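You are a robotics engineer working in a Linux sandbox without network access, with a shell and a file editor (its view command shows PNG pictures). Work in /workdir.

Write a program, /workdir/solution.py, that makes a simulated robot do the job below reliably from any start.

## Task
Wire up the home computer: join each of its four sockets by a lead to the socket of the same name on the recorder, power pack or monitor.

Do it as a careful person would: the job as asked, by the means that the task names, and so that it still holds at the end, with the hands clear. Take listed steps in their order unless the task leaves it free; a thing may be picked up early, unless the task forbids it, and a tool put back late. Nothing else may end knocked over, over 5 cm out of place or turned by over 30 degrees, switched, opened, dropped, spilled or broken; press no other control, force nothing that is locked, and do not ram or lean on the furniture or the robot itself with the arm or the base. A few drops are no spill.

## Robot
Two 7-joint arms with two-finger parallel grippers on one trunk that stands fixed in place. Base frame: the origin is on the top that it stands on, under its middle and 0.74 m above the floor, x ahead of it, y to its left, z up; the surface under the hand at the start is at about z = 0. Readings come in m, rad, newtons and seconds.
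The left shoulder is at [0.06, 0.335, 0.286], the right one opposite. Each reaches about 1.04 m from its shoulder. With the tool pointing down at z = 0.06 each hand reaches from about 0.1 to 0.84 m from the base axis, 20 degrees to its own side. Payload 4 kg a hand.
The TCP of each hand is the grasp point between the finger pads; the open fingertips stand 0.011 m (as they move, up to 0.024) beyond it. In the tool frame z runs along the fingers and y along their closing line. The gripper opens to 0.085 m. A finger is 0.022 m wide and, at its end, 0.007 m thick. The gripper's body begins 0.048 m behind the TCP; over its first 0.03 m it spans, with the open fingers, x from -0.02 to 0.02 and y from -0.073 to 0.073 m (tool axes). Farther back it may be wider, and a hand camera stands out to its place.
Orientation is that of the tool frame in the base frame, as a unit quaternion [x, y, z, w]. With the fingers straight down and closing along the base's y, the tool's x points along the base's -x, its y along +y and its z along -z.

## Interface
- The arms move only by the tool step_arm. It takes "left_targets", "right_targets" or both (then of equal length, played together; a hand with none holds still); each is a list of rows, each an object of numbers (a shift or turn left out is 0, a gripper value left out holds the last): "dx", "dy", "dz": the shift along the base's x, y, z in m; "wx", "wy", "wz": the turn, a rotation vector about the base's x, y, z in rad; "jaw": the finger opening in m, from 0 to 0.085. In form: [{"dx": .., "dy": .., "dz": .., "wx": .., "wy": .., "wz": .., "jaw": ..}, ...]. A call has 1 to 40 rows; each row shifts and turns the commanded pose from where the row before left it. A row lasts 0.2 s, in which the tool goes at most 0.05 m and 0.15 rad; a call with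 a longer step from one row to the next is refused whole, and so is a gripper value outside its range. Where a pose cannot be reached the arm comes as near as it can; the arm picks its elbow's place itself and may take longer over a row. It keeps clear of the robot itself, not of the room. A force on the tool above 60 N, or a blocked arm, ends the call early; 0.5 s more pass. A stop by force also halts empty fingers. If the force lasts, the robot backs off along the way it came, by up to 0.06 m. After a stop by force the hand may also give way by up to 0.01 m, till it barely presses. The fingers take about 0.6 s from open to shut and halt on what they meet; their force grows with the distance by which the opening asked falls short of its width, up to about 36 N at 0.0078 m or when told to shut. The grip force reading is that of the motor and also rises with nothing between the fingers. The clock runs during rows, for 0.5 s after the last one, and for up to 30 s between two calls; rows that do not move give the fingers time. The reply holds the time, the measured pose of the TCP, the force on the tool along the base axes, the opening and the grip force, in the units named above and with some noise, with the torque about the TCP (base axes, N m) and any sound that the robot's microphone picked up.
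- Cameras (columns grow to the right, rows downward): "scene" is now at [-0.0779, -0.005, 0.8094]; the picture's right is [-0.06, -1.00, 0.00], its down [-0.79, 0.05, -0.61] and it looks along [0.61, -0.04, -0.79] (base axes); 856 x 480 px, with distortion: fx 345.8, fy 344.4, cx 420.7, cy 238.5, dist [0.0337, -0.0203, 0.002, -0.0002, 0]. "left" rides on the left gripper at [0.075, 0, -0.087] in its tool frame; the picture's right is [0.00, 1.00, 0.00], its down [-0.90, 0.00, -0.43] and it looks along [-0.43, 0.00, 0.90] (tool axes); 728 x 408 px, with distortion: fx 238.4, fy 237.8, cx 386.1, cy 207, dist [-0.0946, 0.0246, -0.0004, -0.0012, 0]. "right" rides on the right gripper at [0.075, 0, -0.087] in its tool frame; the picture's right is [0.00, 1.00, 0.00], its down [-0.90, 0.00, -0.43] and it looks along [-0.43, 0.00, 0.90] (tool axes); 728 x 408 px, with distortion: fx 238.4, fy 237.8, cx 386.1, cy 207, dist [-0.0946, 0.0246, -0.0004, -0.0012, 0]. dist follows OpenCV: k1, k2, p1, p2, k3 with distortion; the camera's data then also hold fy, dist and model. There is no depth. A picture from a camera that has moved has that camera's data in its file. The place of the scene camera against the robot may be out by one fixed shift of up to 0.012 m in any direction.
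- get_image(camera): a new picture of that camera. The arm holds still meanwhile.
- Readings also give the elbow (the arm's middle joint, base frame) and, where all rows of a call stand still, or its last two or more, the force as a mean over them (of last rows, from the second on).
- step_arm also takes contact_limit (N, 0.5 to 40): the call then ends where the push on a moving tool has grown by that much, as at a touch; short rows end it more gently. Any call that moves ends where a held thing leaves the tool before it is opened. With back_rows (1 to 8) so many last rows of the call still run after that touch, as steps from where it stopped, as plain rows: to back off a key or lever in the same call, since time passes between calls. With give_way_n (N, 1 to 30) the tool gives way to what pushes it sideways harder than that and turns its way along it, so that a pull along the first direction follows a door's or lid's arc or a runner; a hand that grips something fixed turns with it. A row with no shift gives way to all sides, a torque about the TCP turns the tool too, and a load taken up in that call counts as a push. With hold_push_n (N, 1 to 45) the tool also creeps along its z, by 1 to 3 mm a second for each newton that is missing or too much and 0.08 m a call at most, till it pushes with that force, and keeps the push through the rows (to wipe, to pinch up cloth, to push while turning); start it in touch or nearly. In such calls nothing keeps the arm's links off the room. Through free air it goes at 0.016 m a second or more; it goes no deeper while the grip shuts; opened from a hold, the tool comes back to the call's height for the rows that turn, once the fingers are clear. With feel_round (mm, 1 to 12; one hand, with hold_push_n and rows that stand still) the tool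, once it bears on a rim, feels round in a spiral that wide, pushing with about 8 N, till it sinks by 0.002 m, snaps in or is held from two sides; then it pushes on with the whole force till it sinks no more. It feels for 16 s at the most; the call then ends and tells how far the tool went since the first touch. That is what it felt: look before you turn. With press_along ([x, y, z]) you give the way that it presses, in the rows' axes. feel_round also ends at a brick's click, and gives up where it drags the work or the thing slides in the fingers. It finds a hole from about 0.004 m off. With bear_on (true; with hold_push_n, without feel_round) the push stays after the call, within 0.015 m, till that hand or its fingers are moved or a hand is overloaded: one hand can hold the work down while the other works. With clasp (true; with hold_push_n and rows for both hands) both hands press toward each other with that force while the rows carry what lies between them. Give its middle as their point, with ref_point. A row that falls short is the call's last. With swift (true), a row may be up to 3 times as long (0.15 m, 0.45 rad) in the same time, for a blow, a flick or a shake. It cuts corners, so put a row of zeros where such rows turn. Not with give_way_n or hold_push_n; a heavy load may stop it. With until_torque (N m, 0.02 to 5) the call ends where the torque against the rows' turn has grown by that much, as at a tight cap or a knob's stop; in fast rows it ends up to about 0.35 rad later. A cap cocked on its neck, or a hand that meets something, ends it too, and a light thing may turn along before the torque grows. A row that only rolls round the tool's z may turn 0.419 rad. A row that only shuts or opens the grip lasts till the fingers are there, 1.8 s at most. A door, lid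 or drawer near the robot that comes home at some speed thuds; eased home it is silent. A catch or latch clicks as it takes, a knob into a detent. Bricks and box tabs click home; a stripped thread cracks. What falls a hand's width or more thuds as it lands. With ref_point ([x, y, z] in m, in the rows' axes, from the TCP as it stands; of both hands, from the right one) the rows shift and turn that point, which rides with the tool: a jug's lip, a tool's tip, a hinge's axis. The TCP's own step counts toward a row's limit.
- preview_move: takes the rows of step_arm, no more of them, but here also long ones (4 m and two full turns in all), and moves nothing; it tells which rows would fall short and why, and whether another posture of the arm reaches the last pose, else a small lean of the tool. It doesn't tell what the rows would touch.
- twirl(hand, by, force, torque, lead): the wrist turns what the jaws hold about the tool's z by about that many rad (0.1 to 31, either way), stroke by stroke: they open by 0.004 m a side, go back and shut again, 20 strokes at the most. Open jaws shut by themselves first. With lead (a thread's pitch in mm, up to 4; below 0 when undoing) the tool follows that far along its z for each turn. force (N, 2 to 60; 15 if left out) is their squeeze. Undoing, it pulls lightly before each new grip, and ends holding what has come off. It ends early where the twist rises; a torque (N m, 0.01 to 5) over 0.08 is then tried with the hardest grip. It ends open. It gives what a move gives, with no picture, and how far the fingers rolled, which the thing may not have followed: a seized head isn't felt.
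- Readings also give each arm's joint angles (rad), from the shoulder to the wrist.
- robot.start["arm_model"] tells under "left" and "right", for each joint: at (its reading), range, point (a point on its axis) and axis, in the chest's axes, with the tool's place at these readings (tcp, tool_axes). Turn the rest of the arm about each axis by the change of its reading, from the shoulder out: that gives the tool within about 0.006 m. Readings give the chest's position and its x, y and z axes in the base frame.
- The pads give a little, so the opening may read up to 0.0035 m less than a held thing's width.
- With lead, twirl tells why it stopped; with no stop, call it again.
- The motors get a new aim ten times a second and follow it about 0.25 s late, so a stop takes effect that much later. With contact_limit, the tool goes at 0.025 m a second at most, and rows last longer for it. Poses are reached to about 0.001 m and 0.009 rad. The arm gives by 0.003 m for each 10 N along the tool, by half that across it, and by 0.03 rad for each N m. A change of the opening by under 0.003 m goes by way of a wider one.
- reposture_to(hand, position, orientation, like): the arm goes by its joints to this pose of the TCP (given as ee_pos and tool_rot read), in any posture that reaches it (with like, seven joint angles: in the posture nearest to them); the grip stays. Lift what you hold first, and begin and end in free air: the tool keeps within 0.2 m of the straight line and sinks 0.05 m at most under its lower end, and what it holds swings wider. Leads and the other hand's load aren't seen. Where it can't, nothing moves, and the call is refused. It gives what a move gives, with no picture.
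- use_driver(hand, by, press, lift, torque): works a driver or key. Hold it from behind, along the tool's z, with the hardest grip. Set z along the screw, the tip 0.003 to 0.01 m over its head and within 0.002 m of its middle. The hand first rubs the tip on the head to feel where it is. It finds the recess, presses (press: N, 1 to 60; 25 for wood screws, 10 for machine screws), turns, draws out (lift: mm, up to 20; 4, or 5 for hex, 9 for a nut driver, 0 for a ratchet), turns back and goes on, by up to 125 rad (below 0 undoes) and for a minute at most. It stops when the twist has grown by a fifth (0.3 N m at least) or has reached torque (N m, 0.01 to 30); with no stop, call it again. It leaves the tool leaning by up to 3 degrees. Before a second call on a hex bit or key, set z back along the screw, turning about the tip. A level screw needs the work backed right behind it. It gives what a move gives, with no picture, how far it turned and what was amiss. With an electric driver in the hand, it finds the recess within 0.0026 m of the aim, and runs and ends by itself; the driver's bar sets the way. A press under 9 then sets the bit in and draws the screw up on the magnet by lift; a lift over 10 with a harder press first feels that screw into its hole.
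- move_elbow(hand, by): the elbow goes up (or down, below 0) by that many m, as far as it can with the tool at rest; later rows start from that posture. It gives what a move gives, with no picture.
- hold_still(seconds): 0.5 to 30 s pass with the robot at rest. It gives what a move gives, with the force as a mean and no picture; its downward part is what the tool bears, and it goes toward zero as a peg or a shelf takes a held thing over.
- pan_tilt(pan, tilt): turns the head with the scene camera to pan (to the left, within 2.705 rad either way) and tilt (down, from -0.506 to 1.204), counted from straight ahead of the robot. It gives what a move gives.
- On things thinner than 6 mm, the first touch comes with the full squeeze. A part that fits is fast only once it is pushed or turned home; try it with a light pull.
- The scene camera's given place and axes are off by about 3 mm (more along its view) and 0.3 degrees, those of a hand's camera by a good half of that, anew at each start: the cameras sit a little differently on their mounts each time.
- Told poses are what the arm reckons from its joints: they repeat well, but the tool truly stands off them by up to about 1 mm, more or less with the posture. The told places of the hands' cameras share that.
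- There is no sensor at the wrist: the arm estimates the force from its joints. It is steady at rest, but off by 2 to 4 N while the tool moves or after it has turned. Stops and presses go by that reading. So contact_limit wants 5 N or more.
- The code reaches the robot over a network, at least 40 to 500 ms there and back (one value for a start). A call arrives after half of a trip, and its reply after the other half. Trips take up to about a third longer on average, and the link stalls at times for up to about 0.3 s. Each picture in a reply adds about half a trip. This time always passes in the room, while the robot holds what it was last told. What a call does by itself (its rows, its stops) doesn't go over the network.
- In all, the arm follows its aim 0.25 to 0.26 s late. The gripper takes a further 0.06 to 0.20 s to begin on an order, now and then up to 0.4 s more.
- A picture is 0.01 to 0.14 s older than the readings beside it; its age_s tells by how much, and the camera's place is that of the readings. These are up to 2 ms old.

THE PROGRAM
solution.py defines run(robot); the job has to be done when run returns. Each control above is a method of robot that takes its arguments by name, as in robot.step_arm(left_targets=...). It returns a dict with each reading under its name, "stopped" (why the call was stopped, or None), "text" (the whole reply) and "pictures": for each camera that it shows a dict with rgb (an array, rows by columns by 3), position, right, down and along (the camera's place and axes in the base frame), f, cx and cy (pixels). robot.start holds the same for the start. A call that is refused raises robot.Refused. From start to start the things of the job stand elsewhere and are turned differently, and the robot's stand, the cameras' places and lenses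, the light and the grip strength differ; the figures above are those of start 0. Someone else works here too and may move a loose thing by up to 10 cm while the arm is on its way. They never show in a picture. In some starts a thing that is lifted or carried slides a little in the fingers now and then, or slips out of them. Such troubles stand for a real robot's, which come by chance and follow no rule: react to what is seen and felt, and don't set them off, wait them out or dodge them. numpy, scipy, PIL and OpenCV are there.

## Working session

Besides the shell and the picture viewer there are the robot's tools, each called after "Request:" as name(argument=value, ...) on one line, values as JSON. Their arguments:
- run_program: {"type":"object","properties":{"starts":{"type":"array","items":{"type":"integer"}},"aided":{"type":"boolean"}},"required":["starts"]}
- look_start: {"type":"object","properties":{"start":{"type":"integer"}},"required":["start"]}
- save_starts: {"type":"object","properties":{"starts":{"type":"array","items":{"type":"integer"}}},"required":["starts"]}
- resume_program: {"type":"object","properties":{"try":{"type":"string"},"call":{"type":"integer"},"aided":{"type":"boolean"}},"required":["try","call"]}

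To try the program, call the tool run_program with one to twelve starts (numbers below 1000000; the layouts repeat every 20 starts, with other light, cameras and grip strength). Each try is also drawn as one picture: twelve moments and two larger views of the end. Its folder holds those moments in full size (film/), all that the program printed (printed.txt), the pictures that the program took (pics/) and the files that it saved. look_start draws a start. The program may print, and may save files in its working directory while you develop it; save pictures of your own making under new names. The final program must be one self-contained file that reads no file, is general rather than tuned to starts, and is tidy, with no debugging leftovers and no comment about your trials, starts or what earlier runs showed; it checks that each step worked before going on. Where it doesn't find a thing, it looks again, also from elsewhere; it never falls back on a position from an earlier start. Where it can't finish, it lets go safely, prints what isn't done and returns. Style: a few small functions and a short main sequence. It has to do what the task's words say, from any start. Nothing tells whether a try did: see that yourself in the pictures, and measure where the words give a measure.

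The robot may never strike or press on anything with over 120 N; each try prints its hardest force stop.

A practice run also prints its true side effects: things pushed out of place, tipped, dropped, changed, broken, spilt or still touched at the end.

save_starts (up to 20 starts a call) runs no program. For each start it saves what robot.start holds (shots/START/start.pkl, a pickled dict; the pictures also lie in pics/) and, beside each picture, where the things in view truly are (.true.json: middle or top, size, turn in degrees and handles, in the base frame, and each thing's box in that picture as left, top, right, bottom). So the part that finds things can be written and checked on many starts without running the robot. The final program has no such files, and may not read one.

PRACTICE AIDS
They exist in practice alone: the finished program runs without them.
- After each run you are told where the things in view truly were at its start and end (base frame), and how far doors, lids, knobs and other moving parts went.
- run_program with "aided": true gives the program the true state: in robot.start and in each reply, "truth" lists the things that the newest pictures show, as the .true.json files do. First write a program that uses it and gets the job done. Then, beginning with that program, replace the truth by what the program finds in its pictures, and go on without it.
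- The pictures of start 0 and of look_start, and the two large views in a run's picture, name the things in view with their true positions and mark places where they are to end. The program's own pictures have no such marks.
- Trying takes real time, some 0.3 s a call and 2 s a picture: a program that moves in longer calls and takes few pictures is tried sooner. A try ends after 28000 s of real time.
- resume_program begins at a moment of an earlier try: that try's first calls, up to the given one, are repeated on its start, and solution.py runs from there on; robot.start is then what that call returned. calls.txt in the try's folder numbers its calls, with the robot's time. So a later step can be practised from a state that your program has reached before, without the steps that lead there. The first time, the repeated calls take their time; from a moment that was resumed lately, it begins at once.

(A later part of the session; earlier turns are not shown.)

```bash
cd /workdir && cat -n main.py
```

```text
     1	"""Wires up the home computer: each lead joins the two sockets of one name.
     2	
     3	The hand cameras find the sockets by their holes and printed names, and the plugs by colour and shape.
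     4	One plug at a time is gripped from above, lined up with its hole, pushed in till it snaps, and tried with a pull.
     5	"""
     6	from collections import namedtuple
     7	from dataclasses import dataclass
     8	
     9	import cv2
    10	import numpy as np
    11	from scipy.spatial.transform import Rotation
    12	
    13	MM = 0.001
    14	UP = np.array([0.0, 0.0, 1.0])
    15	SOCKET_Z = 0.032    # the height of the sockets over the table
    16	PLUG_Z = 0.006      # the height of a lying plug's axis
    17	CARRY_Z = 0.074     # the height of a plug on its way, clear of the devices and of the other leads
    18	GRIP_DEPTH = 0.020  # how far beyond the TCP the fingers hold a plug
    19	NOSE = 0.017        # how far the body of a held plug reaches ahead of the TCP
    20	NARROW, HALF_OPEN, OPEN = 0.022, 0.05, 0.085
    21	POSTURE = [0.0, 0.5, 0.0, 1.4, 0.0, 1.3, 0.0]  # elbow up, every joint far from its ends
    22	ROUNDS = 30
    23	
    24	# For each name: the hue of its lead, the length of the pin and the width of the print in mm.
    25	# The plain leads are white (EAR, the long one) and grey (MIC).
    26	Lead = namedtuple('Lead', 'hue pin print_width')
    27	LEADS = {'MIC': Lead('plain', 0.014, 23), 'EAR': Lead('plain', 0.014, 26),
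    28	         'POWER': Lead('blue', 0.010, 43), 'VIDEO': Lead('yellow', 0.010, 38)}
    29	
    30	# A plug from above, as patches (from and to along it, from and to at either side, in mm) with their weights:
    31	# the body and the cable are there, and nothing lies beside them or ahead of them.
    32	PLUG_PATCHES = [((-16, 13), (2.5, 6), 0.7), ((16, 40), (0, 2), 0.3), ((-16, 13), (7, 11), -0.45),
    33	                ((20, 40), (4.5, 8), -0.25), ((-26, -18), (3, 7), -0.25), ((-42, -34), (0, 4), -0.15)]
    34	
    35	
    36	@dataclass(eq=False)
    37	class Socket:
    38	    name: str
    39	    at: np.ndarray
    40	    yaw: float = 0.0  # the way its face looks
    41	    filled: bool = False
    42	
    43	
    44	@dataclass(eq=False)
    45	class Plug:
    46	    hue: str
    47	    at: np.ndarray  # the middle of its body
    48	    yaw: float      # the way from its pin to its cable
    49	    fit: float
    50	    view: 'View'
    51	    name: str = ''
    52	
    53	
    54	class Setback(Exception):
    55	    """A step has not worked."""
    56	
    57	
    58	# ---------------------------------------------------------------- geometry
    59	
    60	def heading(yaw):
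    61	    return np.array([np.cos(yaw), np.sin(yaw), 0.0])
    62	
    63	
    64	def across(yaw):
    65	    return heading(yaw + np.pi / 2)
    66	
    67	
    68	def facing(yaw, lean=0.0, roll=0.0):
    69	    """Fingers down, closing across the yaw, with the camera on the yaw's side looking back."""
    70	    return Rotation.from_euler('ZYX', [yaw, lean, np.pi + roll])
    71	
    72	
    73	def raised(point, z):
    74	    return np.array([point[0], point[1], z])
    75	
    76	
    77	def apart(a, b):
    78	    return np.linalg.norm(a[:2] - b[:2])
    79	
    80	
    81	def span(low, high, step=1.0):
    82	    """Evenly spaced lengths in m, given in mm."""
    83	    return np.arange(low, high + step / 2, step) * MM
    84	
    85	
    86	def grid(origin, first, second, a, b):
    87	    """The points origin + a * first + b * second, with a down the rows and b along them."""
    88	    return origin + a[:, None, None] * first + b[None, :, None] * second
    89	
    90	
    91	def level_grid(origin, yaw, a, b):
    92	    return grid(origin, heading(yaw), across(yaw), a, b)
    93	
    94	
    95	def ramp(values, low, high):
    96	    return np.clip((values - low) / (high - low), 0, 1)
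    97	
    98	
    99	# ---------------------------------------------------------------- seeing
   100	
   101	class View:
   102	    """A picture with its camera, and its colours measured against the green of the table."""
   103	
   104	    def __init__(self, picture):
   105	        self.picture = picture
   106	        self.eye = np.array(picture['position'], float)
   107	        self.axes = np.array([picture[key] for key in ('right', 'down', 'along')], float)
   108	        rgb = cv2.GaussianBlur(np.asarray(picture['rgb'], np.float32), (0, 0), 0.6)
   109	        log = np.log(rgb + 4)
   110	        self.light = log.max(axis=2)
   111	        tint = log[..., [0, 2]] - log[..., [1]]
   112	        green = (tint[..., 0] < -0.08) & (tint[..., 1] < -0.05) & (rgb[..., 1] > 35)
   113	        tint -= np.median(tint[green], axis=0) if green.any() else -0.2
   114	        table = np.float32((np.abs(tint).max(axis=2) < 0.09) & green)
   115	        drift = cv2.GaussianBlur(np.dstack([tint * table[..., None], table]), (0, 0), 20)
   116	        red, blue = cv2.split(tint - drift[..., :2] / (drift[..., 2:] + 0.02))
   117	        self.warmth = red - blue
   118	        self.thing = ramp(np.hypot(red, blue), 0.11, 0.21)
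   119	        self.hues = {'yellow': ramp(-blue, 0.35, 0.65), 'blue': ramp(blue - red, 0.3, 0.6),
   120	                     'plain': self.thing * ramp(red, 0, 0.05) * ramp(blue, -0.05, 0)}
   121	
   122	    def pixels(self, points):
   123	        local = (points - self.eye) @ self.axes.T
   124	        x, y = (local[..., i] / np.maximum(local[..., 2], MM) for i in (0, 1))
   125	        k1, k2, p1, p2, k3 = self.picture['dist']
   126	        r2 = x * x + y * y
   127	        gain = 1 + r2 * (k1 + r2 * (k2 + r2 * k3))
   128	        u = self.picture['f'] * (x * gain + 2 * p1 * x * y + p2 * (r2 + 2 * x * x)) + self.picture['cx']
   129	        v = self.picture['fy'] * (y * gain + 2 * p2 * x * y + p1 * (r2 + 2 * y * y)) + self.picture['cy']
   130	        return np.float32(np.clip([u, v], -10, 5000))
   131	
   132	    def sample(self, image, points, unseen=0.0):
   133	        """What one of this view's images holds where a grid of points is seen."""
   134	        return cv2.remap(image, *self.pixels(points), cv2.INTER_LINEAR, borderValue=unseen)
   135	
   136	
   137	def peaks(score, floor, reach):
   138	    """The rows and columns of the local maxima over a floor, the best first."""
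   139	    top = (score >= cv2.dilate(score, np.ones((2 * reach + 1,) * 2, np.uint8))) & (score > floor)
   140	    return sorted(map(tuple, np.argwhere(top)), key=lambda at: -score[at])
   141	
   142	
   143	def find_holes(view, middle, deep, wide, step):
   144	    """Dark holes in evenly lit upright rings at the sockets' height, the plainest first."""
   145	    points = level_grid(raised(middle, SOCKET_Z), 0, span(-deep, deep, step), span(-wide, wide, step))
   146	
   147	    def circle(radius, count):
   148	        turns = np.arange(count) * 2 * np.pi / count
   149	        return np.array([view.sample(view.light, points + radius * np.array([0, np.cos(turn), np.sin(turn)]))
   150	                         for turn in turns])
   151	    ring, hole = circle(5.7 * MM, 8), circle(1.2 * MM, 4).mean(axis=0)
   152	    score = cv2.GaussianBlur(ring.mean(axis=0) - 2 * ring.std(axis=0) - hole, (0, 0), 0.7 / step) * (hole > 1)
   153	    return [points[at] for at in peaks(score, 0.18, int(8 / step))]
   154	
   155	
   156	def lettering(name):
   157	    """How a name is printed, at 0.5 mm a pixel."""
   158	    ink, width = np.zeros((60, 300), np.uint8), LEADS[name].print_width
   159	    cv2.putText(ink, name, (5, 50), cv2.FONT_HERSHEY_SIMPLEX, 2, 255, 6)
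   160	    x, y, w, h = cv2.boundingRect(ink)
   161	    ink = cv2.resize(np.float32(ink[y:y + h, x:x + w]), (2 * width, 18), interpolation=cv2.INTER_AREA)
   162	    return cv2.GaussianBlur(np.pad(ink, ((3, 3), (49 - width, 49 - width))), (0, 0), 2)
   163	
   164	
   165	def read_name(view, hole, yaw):
   166	    """The name printed over a hole, dark or light, or None."""
   167	    seen = view.sample(view.light, grid(hole, -UP, across(yaw), span(-24, -7, 0.5), span(-27, 27, 0.5)))
   168	    fit, name = max((np.abs(cv2.matchTemplate(seen, lettering(name), cv2.TM_CCOEFF_NORMED)).max(), name)
   169	                    for name in LEADS)
   170	    return name if fit > 0.68 else None
   171	
   172	
   173	def find_sockets(view, middle, deep, wide, yaw=0.0):
   174	    """The open sockets round a place."""
   175	    named = [Socket(read_name(view, hole, yaw), hole, yaw) for hole in find_holes(view, middle, deep, wide, 1.0)]
   176	    return [socket for socket in named if socket.name]
   177	
   178	
   179	def face_yaw(view, hole):
   180	    """The way a face looks, from the run of the level edges above and below one of its sockets."""
   181	    def sharpness(yaw):
   182	        strip = view.sample(view.light, level_grid(hole, yaw, span(-55, 55, 0.5), span(-32, 32)))
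   183	        return np.sum(np.diff(strip.mean(axis=1)) ** 2)
   184	    return max(np.radians(np.arange(-25, 25.1, 0.5)), key=sharpness)
   185	
   186	
   187	def shows_plugged(view, socket):
   188	    """Whether the tail of a plug stands out from a socket, at the socket's height."""
   189	    tail = view.sample(view.hues[LEADS[socket.name].hue], level_grid(socket.at, socket.yaw, span(30, 48), span(-15, 15)))
   190	    return tail.max(axis=1).mean() > 0.7
   191	
   192	
   193	def plug_pattern(yaw):
   194	    """Weights that add up to 1 over a lone plug, at 1 mm a pixel."""
   195	    def within(values, low, high):
   196	        return ramp(values, low - 0.5, low + 0.5) * ramp(values, high + 0.5, high - 0.5)
   197	    x, y = np.mgrid[-42:43, -42:43]
   198	    along, side = x * np.cos(yaw) + y * np.sin(yaw), np.abs(y * np.cos(yaw) - x * np.sin(yaw))
   199	    patches = [(within(along, *long) * within(side, *wide), weight) for long, wide, weight in PLUG_PATCHES]
   200	    return np.float32(sum(patch * weight / patch.sum() for patch, weight in patches))
   201	
   202	
   203	def find_plugs(view, hue, middle, deep, wide, yaws):
   204	    """What looks like a lying plug of one hue round a place, the best fit first."""
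   205	    points = level_grid(raised(middle, PLUG_Z), 0, span(-deep - 42, deep + 42), span(-wide - 42, wide + 42))
   206	    mask = view.sample(view.hues[hue], points)
   207	    if hue == 'plain':
   208	        disc = cv2.getStructuringElement(cv2.MORPH_ELLIPSE, (31, 31))
   209	        broad = cv2.morphologyEx(view.sample(view.thing, points, unseen=1.0), cv2.MORPH_OPEN, disc)
   210	        mask = mask - cv2.dilate(broad, np.ones((5, 5), np.uint8))
   211	    mask = np.maximum(mask, 0.5 * view.sample(view.hues['yellow'] + view.hues['blue'], points))
   212	    fits = np.array([cv2.matchTemplate(mask, plug_pattern(yaw), cv2.TM_CCORR) for yaw in yaws])
   213	    return [Plug(hue, points[row + 42, column + 42], yaws[fits[:, row, column].argmax()], fits[:, row, column].max(), view)
   214	            for row, column in peaks(fits.max(axis=0), 0.45, 6)]
   215	
   216	
   217	def paleness(plug):
   218	    """About 0.2 for a white plug and 0.05 for a grey one: white is warmer, and brighter against the table."""
   219	    view = plug.view
   220	    body = level_grid(plug.at, plug.yaw, span(-10, 10), span(-2, 2))
   221	    around = level_grid(plug.at, plug.yaw, span(-20, 20, 2), span(-24, 24, 2))
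   222	    table = np.average(view.sample(view.light, around), weights=1.001 - view.sample(view.thing, around))
   223	    return np.median(view.sample(view.warmth, body)) + 0.2 * (np.median(view.sample(view.light, body)) - table)
   224	
   225	
   226	def crowding(plug):
   227	    """The share of the fingers' way round a plug that other things take up."""
   228	    view, along, side = plug.view, span(-18, 22), span(-20, 20)
   229	    points = level_grid(plug.at, plug.yaw, along, side)
   230	    beside = np.abs(side) > np.interp(along, [16 * MM, 22 * MM], [8.5 * MM, 6.5 * MM])[:, None]
   231	    on_top = sum(view.sample(view.hues[hue], points) for hue in ('yellow', 'blue') if hue != plug.hue)
   232	    return np.where(beside, view.sample(view.thing, points), on_top).mean()
   233	
   234	
   235	def edge_roll(plug):
   236	    """How far the hand has to lean to keep within the table's sides while it grips a plug."""
   237	    sides = span(-90, 90)
   238	    band = plug.view.sample(plug.view.thing, level_grid(plug.at, 0, span(0, 60), sides), unseen=1.0)
   239	    table = sides[band.mean(axis=0) < 0.6]
   240	    if not table.size:
   241	        return 0.0
   242	    return float(np.clip((ramp(table[-1], 0.042, 0) - ramp(-table[0], 0.042, 0)) * 0.45, -0.35, 0.35))
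   243	
   244	
   245	def held_sideways(view, hue, middle, yaw):
   246	    """How far to the side of a place the picture shows the plug in the fingers."""
   247	    sides = span(-10, 10, 0.1)
   248	    tail = view.sample(view.hues[hue], level_grid(middle, yaw, span(16, 27), sides))
   249	    if tail.max(axis=1).mean() < 0.7:
   250	        raise Setback('the plug is not seen in the fingers')
   251	    fits = cv2.GaussianBlur(tail - 0.5, (0, 0), sigmaX=25, sigmaY=1)
   252	    return np.median(sides[fits.argmax(axis=1)])
   253	
   254	
   255	# ---------------------------------------------------------------- moving
   256	
   257	class Arm:
   258	    """One arm with its latest readings and the sounds heard in its moves."""
   259	
   260	    def __init__(self, robot, side):
   261	        self.robot, self.side, self.sign = robot, side, 1 if side == 'left' else -1
   262	        self.reply, self.heard = robot.start, ''
   263	
   264	    @property
   265	    def at(self):
   266	        return np.array(self.reply[self.side + '_ee_pos'], float)
   267	
   268	    @property
   269	    def turn(self):
   270	        return Rotation.from_quat(self.reply[self.side + '_tool_rot'])
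   271	
   272	    @property
   273	    def width(self):
   274	        return self.reply[self.side + '_grip_width']
   275	
   276	    def look(self):
   277	        return View(self.robot.get_image(camera=self.side)['pictures'][self.side])
   278	
   279	    def play(self, rows):
   280	        for first in range(0, len(rows), 40):
   281	            self.reply = self.robot.step_arm(**{self.side + '_targets': rows[first:first + 40]})
   282	            self.heard += ' '.join(line for line in self.reply['text'].splitlines() if 'heard' in line)
   283	            if self.reply['stopped']:
   284	                raise Setback(f"the {self.side} arm was stopped: {self.reply['stopped']}")
   285	
   286	    def shift(self, by, step=0.04):
   287	        self.play(straight(by, np.zeros(3), step))
   288	
   289	    def set_jaw(self, jaw):
   290	        self.play([{'jaw': jaw}])
   291	
   292	    def travel(self, *poses, step=0.04, jaw=None, within=0.008):
   293	        """Goes through the poses in straight lines, and checks that it has got to the last."""
   294	        rows, (place, turn) = [], (self.at, self.turn)
< truncated lines 296-351 >
...][:2]]
   351	
   352	
   353	def inspect(arm, socket):
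   354	    """Looks at a socket from close by, and brings its place and its state up to date."""
   355	    for aside in (0, 0.03, -0.03):
   356	        place = raised(socket.at + 0.06 * heading(socket.yaw) + aside * across(socket.yaw), 0.10)
   357	        arm.travel((place, facing(socket.yaw, 0.2)), jaw=OPEN)
   358	        view = arm.look()
   359	        seen = [other for other in find_sockets(view, socket.at, 50, 45, socket.yaw) if other.name == socket.name]
   360	        if seen:
   361	            socket.at, socket.yaw, socket.filled = seen[0].at, face_yaw(view, seen[0].at), False
   362	            return
   363	        if socket.filled and shows_plugged(view, socket):
   364	            return
   365	    socket.filled = False
   366	    raise Setback(f'the {socket.name} socket is not where it was')
   367	
   368	
   369	def lies_free(plug, sockets):
   370	    """Whether a plug lies behind the devices, and is not one that stands in a socket."""
   371	    nearest = min(sockets, key=lambda socket: abs(socket.at[1] - plug.at[1]))
   372	    out, aside = ((plug.at - nearest.at) @ way(nearest.yaw) for way in (heading, across))
   373	    return out > (0.035 if nearest.filled and abs(aside) < 0.03 else 0.012 if abs(aside) < 0.04 else -0.03)
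   374	
   375	
   376	def loose_plugs(arms, sockets, mistaken, aside):
   377	    """The plugs on the table, named after their leads, as both hands see them from above."""
   378	    seen, wanted = [], [socket.name for socket in sockets if not socket.filled]
   379	    row = sorted(sockets, key=lambda socket: -socket.at[1])
   380	    halves = row[:len(row) // 2], row[len(row) // 2:]
   381	    places = [np.median([socket.at for socket in half], axis=0) + [0.16, aside, 0] for half in halves]
   382	    for arm, place in sorted(zip(arms, places), key=lambda pair: pair[0].at[2]):
   383	        arm.travel((raised(arm.at, max(arm.at[2], 0.15)), arm.turn), arm.in_reach(raised(place, 0.22), facing(0, 0.1)), jaw=OPEN)
   384	        view = arm.look()
   385	        for hue in {LEADS[name].hue for name in wanted}:
   386	            seen += find_plugs(view, hue, place, 160, 260, np.radians(np.arange(-110, 111, 10)))
   387	    plugs = []
   388	    for plug in sorted(seen, key=lambda plug: 0.4 * abs(plug.at[1] - plug.view.eye[1]) - plug.fit):
   389	        alike = [other.at for other in plugs + mistaken if other.hue == plug.hue]
   390	        room = sum(LEADS[name].hue == plug.hue for name in wanted) - sum(other.hue == plug.hue for other in plugs)
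   391	        if room and lies_free(plug, sockets) and all(apart(plug.at, other) > 0.012 for other in alike):
   392	            plugs.append(plug)
   393	    name_plugs(plugs, wanted)
   394	    return plugs
   395	
   396	
   397	def name_plugs(plugs, wanted):
   398	    """Gives each plug its lead's name. Where all plain ones are seen, the palest are the white ones."""
   399	    plain = sorted((plug for plug in plugs if plug.hue == 'plain'), key=paleness)
   400	    names = ['MIC'] * wanted.count('MIC') + ['EAR'] * wanted.count('EAR')
   401	    if len(plain) < len(names) or any(plug.fit < 0.62 for plug in plain):
   402	        names = ['EAR' if paleness(plug) > 0.09 else 'MIC' for plug in plain]
   403	    for plug in plugs:
   404	        plug.name = names[plain.index(plug)] if plug in plain else 'POWER' if plug.hue == 'blue' else 'VIDEO'
   405	
   406	
   407	# ---------------------------------------------------------------- planning
   408	
   409	def in_lane(places, socket):
   410	    """How much (0 to 1) places lie under the cable that a plug in this socket holds up."""
   411	    out, aside = ((places - socket.at) @ way(socket.yaw) for way in (heading, across))
   412	    return ramp(np.abs(aside), 0.036, 0.022) * ramp(out, 0.17, 0.13)
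   413	
   414	
   415	def pairings(plugs, sockets):
   416	    """Each loose plug with its socket: the left end of a lead goes to the left socket."""
   417	    for name in LEADS:
   418	        ends = sorted((plug for plug in plugs if plug.name == name), key=lambda plug: plug.at[1])
   419	        free = sorted((s for s in sockets if s.name == name and not s.filled), key=lambda s: s.at[1])
   420	        if len(ends) == len(free):
   421	            yield from zip(ends, free)
   422	        elif free:
   423	            yield from ((plug, min(free, key=lambda s: apart(s.at, plug.at))) for plug in ends)
   424	
   425	
   426	def next_job(plugs, sockets, tries):
   427	    """The plug to take next, and its socket, or None where it is only to be laid out of another's way."""
   428	    def blockers(plug, socket):
   429	        return [other for other in plugs if other is not plug and in_lane(other.at, socket) > 0.4]
   430	
   431	    def cost(pair):
   432	        plug, socket = pair
   433	        buries = sum(in_lane(other.at, socket) for other in plugs if other is not plug)
   434	        return (12 * crowding(plug) + buries + 4 * max(0, 0.7 - plug.fit) + 0.3 * tries[plug.name]
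   435	                - 3 * abs(edge_roll(plug)) - abs(plug.at[1] - np.mean([s.at[1] for s in sockets])))
   436	    pairs = list(pairings(plugs, sockets))
   437	    if not pairs:
   438	        raise Setback('no plug is seen for the open sockets')
   439	    plug, socket = min(pairs, key=cost)
   440	    in_the_way = [other for other in blockers(plug, socket) if tries[other.name] < 2 and crowding(other) < 0.1]
   441	    return (in_the_way[0], None) if in_the_way else (plug, socket)
   442	
   443	
   444	def free_spot(plug, sockets):
   445	    """A bare place near a plug, out from under the cables of the other sockets."""
   446	    along, side = span(-110, 110, 2), span(-130, 130, 2)
   447	    points = level_grid(plug.at, 0, along, side)
   448	    behind, beside = ((points - plug.at) @ way(plug.yaw) for way in (heading, across))
   449	    own = (behind > -0.036) & (behind < 0.07) & (np.abs(beside) < 0.01)
   450	    clutter = plug.view.sample(plug.view.thing, points, unseen=1.0) * ~own
   451	    cost = 6 * cv2.blur(clutter, (25, 35)) + 2 * cv2.blur(clutter, (51, 45))
   452	    for socket in sockets:
   453	        own_lane = socket.name == plug.name and not socket.filled
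   454	        near_face = ramp((points - socket.at) @ heading(socket.yaw), 0.055, 0.04) * (np.abs(points[..., 1] - socket.at[1]) < 0.07)
   455	        cost = cost + 2 * near_face + (0 if own_lane else in_lane(points, socket))
   456	    way = np.hypot(1.5 * along[:, None], side[None, :])
   457	    cost = cost + 5 * way + 9 * ((way < 0.02) | (way > 0.085))
   458	    return points[np.unravel_index(cost.argmin(), cost.shape)]
   459	
   460	
   461	# ---------------------------------------------------------------- handling
   462	
   463	def holding_at(place, yaw, roll=0.0, above=0.0):
   464	    """The pose in which the fingers hold a plug whose middle is at a place, or stand that far above it."""
   465	    turn = facing(yaw, 0, roll)
   466	    return place + MM * heading(yaw) - (GRIP_DEPTH + 0.006 * abs(roll) + above) * turn.apply(UP), turn
   467	
   468	
   469	def hover(arm, plug, roll):
   470	    """Goes over a plug and finds it again from there, or gives None."""
   471	    arm.travel((raised(arm.at, max(arm.at[2], 0.11)), arm.turn), holding_at(plug.at, plug.yaw, roll, 0.06), jaw=HALF_OPEN)
   472	    yaws = plug.yaw + np.radians(np.arange(-30, 31, 2))
   473	    for close in find_plugs(arm.look(), plug.hue, plug.at, 16, 16, yaws)[:1]:
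   474	        other_lead = {'EAR': paleness(close) < 0.115, 'MIC': paleness(close) > 0.17}.get(plug.name)
   475	        if close.fit > 0.6 and not other_lead:
   476	            close.name = plug.name
   477	            return close
   478	    return None
   479	
   480	
   481	def grip(arm, plug, roll):
   482	    """Comes down with a narrow jaw and shuts it. Tells whether the fingers hold the plug alone."""
   483	    arm.travel(holding_at(plug.at, plug.yaw, roll, 0.05), jaw=NARROW)
   484	    place, turn = holding_at(plug.at, plug.yaw, roll)
   485	    arm.travel((place, turn), step=0.008)
   486	    arm.set_jaw(0.0)
   487	    if arm.width < 0.009:
   488	        raise Setback(f'the fingers have missed the {plug.name} plug')
   489	    return arm.width < 0.0126 and arm.at[2] - place[2] < 2.5 * MM
   490	
   491	
   492	def let_go(arm):
   493	    arm.set_jaw(max(NARROW, arm.width + 0.008))
   494	    arm.shift(-0.06 * arm.turn.apply(UP), 0.015)
   495	
   496	
   497	def lay_aside(arm, spot, yaw):
   498	    """Draws the plug in the fingers to a spot, just off the table, and lets it go."""
   499	    lift = 0.008 * UP
   500	    place, turn = holding_at(spot, yaw)
   501	    arm.travel((arm.at + lift, arm.turn), (place + lift, turn), (place + MM * UP, turn), step=0.008)
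   502	    let_go(arm)
   503	
   504	
   505	def carry(arm, place, turn):
   506	    """Takes the plug in the fingers up, over and down to a pose; a lead that catches holds the hand back."""
   507	    top = CARRY_Z + GRIP_DEPTH
   508	    arm.travel((raised(arm.at, top), arm.turn), step=0.015, within=0.005)
   509	    arm.travel((raised(place, top), turn), step=0.02, within=0.005)
   510	    arm.travel((place, turn), step=0.012, within=0.005)
   511	    if arm.width < 0.009:
   512	        raise Setback('the plug has slipped out of the fingers')
   513	
   514	
   515	def line_up(arm, socket, depth):
   516	    """Brings the pin right before the hole, as the camera sees both through the gap between the fingers."""
   517	    lead, normal, side = LEADS[socket.name], heading(socket.yaw), across(socket.yaw)
   518	    for _ in range(3):
   519	        view, middle = arm.look(), arm.at - depth * UP
   520	        holes = find_holes(view, socket.at, 14, 9, 0.25)
   521	        if not holes:
   522	            raise Setback(f'the {socket.name} hole is not seen before the plug')
   523	        off = (holes[0] - middle) @ side - held_sideways(view, lead.hue, middle, socket.yaw)
   524	        correction = off * side + (SOCKET_Z - middle[2]) * UP
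   525	        if abs(off) < 3 * MM:
   526	            arm.shift(correction - ((middle - holes[0]) @ normal - NOSE - lead.pin - 0.006) * normal, 0.006)
   527	            return
   528	        arm.shift(correction)
   529	    raise Setback(f'the plug does not line up with the {socket.name} hole')
   530	
   531	
   532	def push_home(arm, socket):
   533	    """Feels the pin into the hole, pushes briskly till it snaps, and tries it with a light pull."""
   534	    normal = heading(socket.yaw)
   535	    aim = arm.at @ normal
   536	
   537	    def drive(to, step):
   538	        nonlocal aim
   539	        arm.shift((to - aim) * normal, step)
   540	        aim = to
   541	        return arm.at @ normal
   542	    for _ in range(12):
   543	        if drive(aim - 2.5 * MM, 1.3 * MM) - aim > 2.2 * MM:
   544	            break
   545	    for _ in range(4):
   546	        arm.heard = ''
   547	        pushed = drive(arm.at @ normal - 14 * MM, 0.02)
   548	        eased = drive(pushed, 0.004)
   549	        holds = drive(pushed + 3 * MM, 1.5 * MM) - eased < 1.7 * MM
   550	        drive(pushed, 0.004)
   551	        if holds and 'snap' in arm.heard:
   552	            return
   553	        if not holds:
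   554	            break
   555	    arm.shift(0.035 * normal, 0.005)
   556	    raise Setback(f'the plug has not gone home in the {socket.name} socket')
   557	
   558	
   559	def plug_in(arm, socket, roll):
   560	    """Takes the plug in the fingers to its socket, or back to where it lay."""
   561	    pick_up = arm.at, arm.turn
   562	    depth = (arm.at[2] - PLUG_Z) / np.cos(roll)
   563	    ahead = NOSE + LEADS[socket.name].pin + 0.022
   564	    try:
   565	        carry(arm, socket.at + ahead * heading(socket.yaw) + depth * UP, facing(socket.yaw))
   566	        line_up(arm, socket, depth)
   567	        push_home(arm, socket)
   568	    except Setback:
   569	        if arm.width > 0.009:
   570	            carry(arm, pick_up[0] + 2 * MM * UP, pick_up[1])
   571	        raise
   572	    let_go(arm)
   573	    socket.filled = True
   574	    inspect(arm, socket)
   575	
   576	
   577	def work(arms, sockets, tries, mistaken, aside):
   578	    """Looks over the table and puts in one plug, or lays one where the fingers can get at it."""
   579	    plug, socket = next_job(loose_plugs(arms, sockets, mistaken, aside), sockets, tries)
   580	    arm = nearer_arm(arms, plug.at, (socket or plug).at)
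   581	    if socket:
   582	        inspect(arm, socket)
   583	    tries[plug.name] += 1
   584	    roll = edge_roll(plug)
   585	    close = hover(arm, plug, roll)
   586	    if not close:
   587	        mistaken.append(plug)
   588	        return
   589	    mistaken.clear()
   590	    alone = grip(arm, close, roll)
   591	    if socket and alone and (crowding(close) < 0.03 or tries[plug.name] > 2):
   592	        plug_in(arm, socket, roll)
   593	        tries[plug.name] = 0
   594	    else:
   595	        lay_aside(arm, free_spot(plug, sockets), np.clip(close.yaw, -0.4, 0.4))
   596	    if 'pop' in arm.heard:
   597	        raise Setback('a plug was heard coming out')
   598	
   599	
   600	def recover(arms):
   601	    """Frees the hands and brings them up into the working posture."""
   602	    for arm in arms:
   603	        arm.heard = ''
   604	        if arm.at[2] < 0.1:
   605	            let_go(arm)
   606	        arm.straighten_up()
   607	
   608	
   609	def wired(sockets):
   610	    return len(sockets) == 2 * len(LEADS) and all(socket.filled for socket in sockets)
   611	
   612	
   613	def run(robot):
   614	    arms = [Arm(robot, 'left'), Arm(robot, 'right')]
   615	    sockets, mistaken, tries, setbacks, afresh = [], [], dict.fromkeys(LEADS, 0), 0, True
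   616	    for _ in range(ROUNDS):
   617	        try:
   618	            if afresh:
   619	                recover(arms)
   620	                sockets, afresh = survey(arms, sockets), False
   621	            if len(sockets) < 2 * len(LEADS) and all(socket.filled for socket in sockets):
   622	                raise Setback('not all sockets are seen')
   623	            if not wired(sockets):
   624	                work(arms, sockets, tries, mistaken, (0, 0.06, -0.06)[setbacks % 3])
   625	            if wired(sockets):
   626	                for socket in sorted(sockets, key=lambda socket: socket.at[1]):
   627	                    inspect(nearer_arm(arms, socket.at), socket)
   628	            if wired(sockets):
   629	                break
   630	        except (Setback, robot.Refused) as why:
   631	            print(f'Looking again: {why}.')
   632	            setbacks, afresh = setbacks + 1, True
   633	    recover(arms)
   634	    open_names = [name for name in LEADS if sum(s.filled for s in sockets if s.name == name) < 2]
   635	    print('Not joined: ' + ', '.join(open_names) if open_names else 'All four leads are plugged in.')
```

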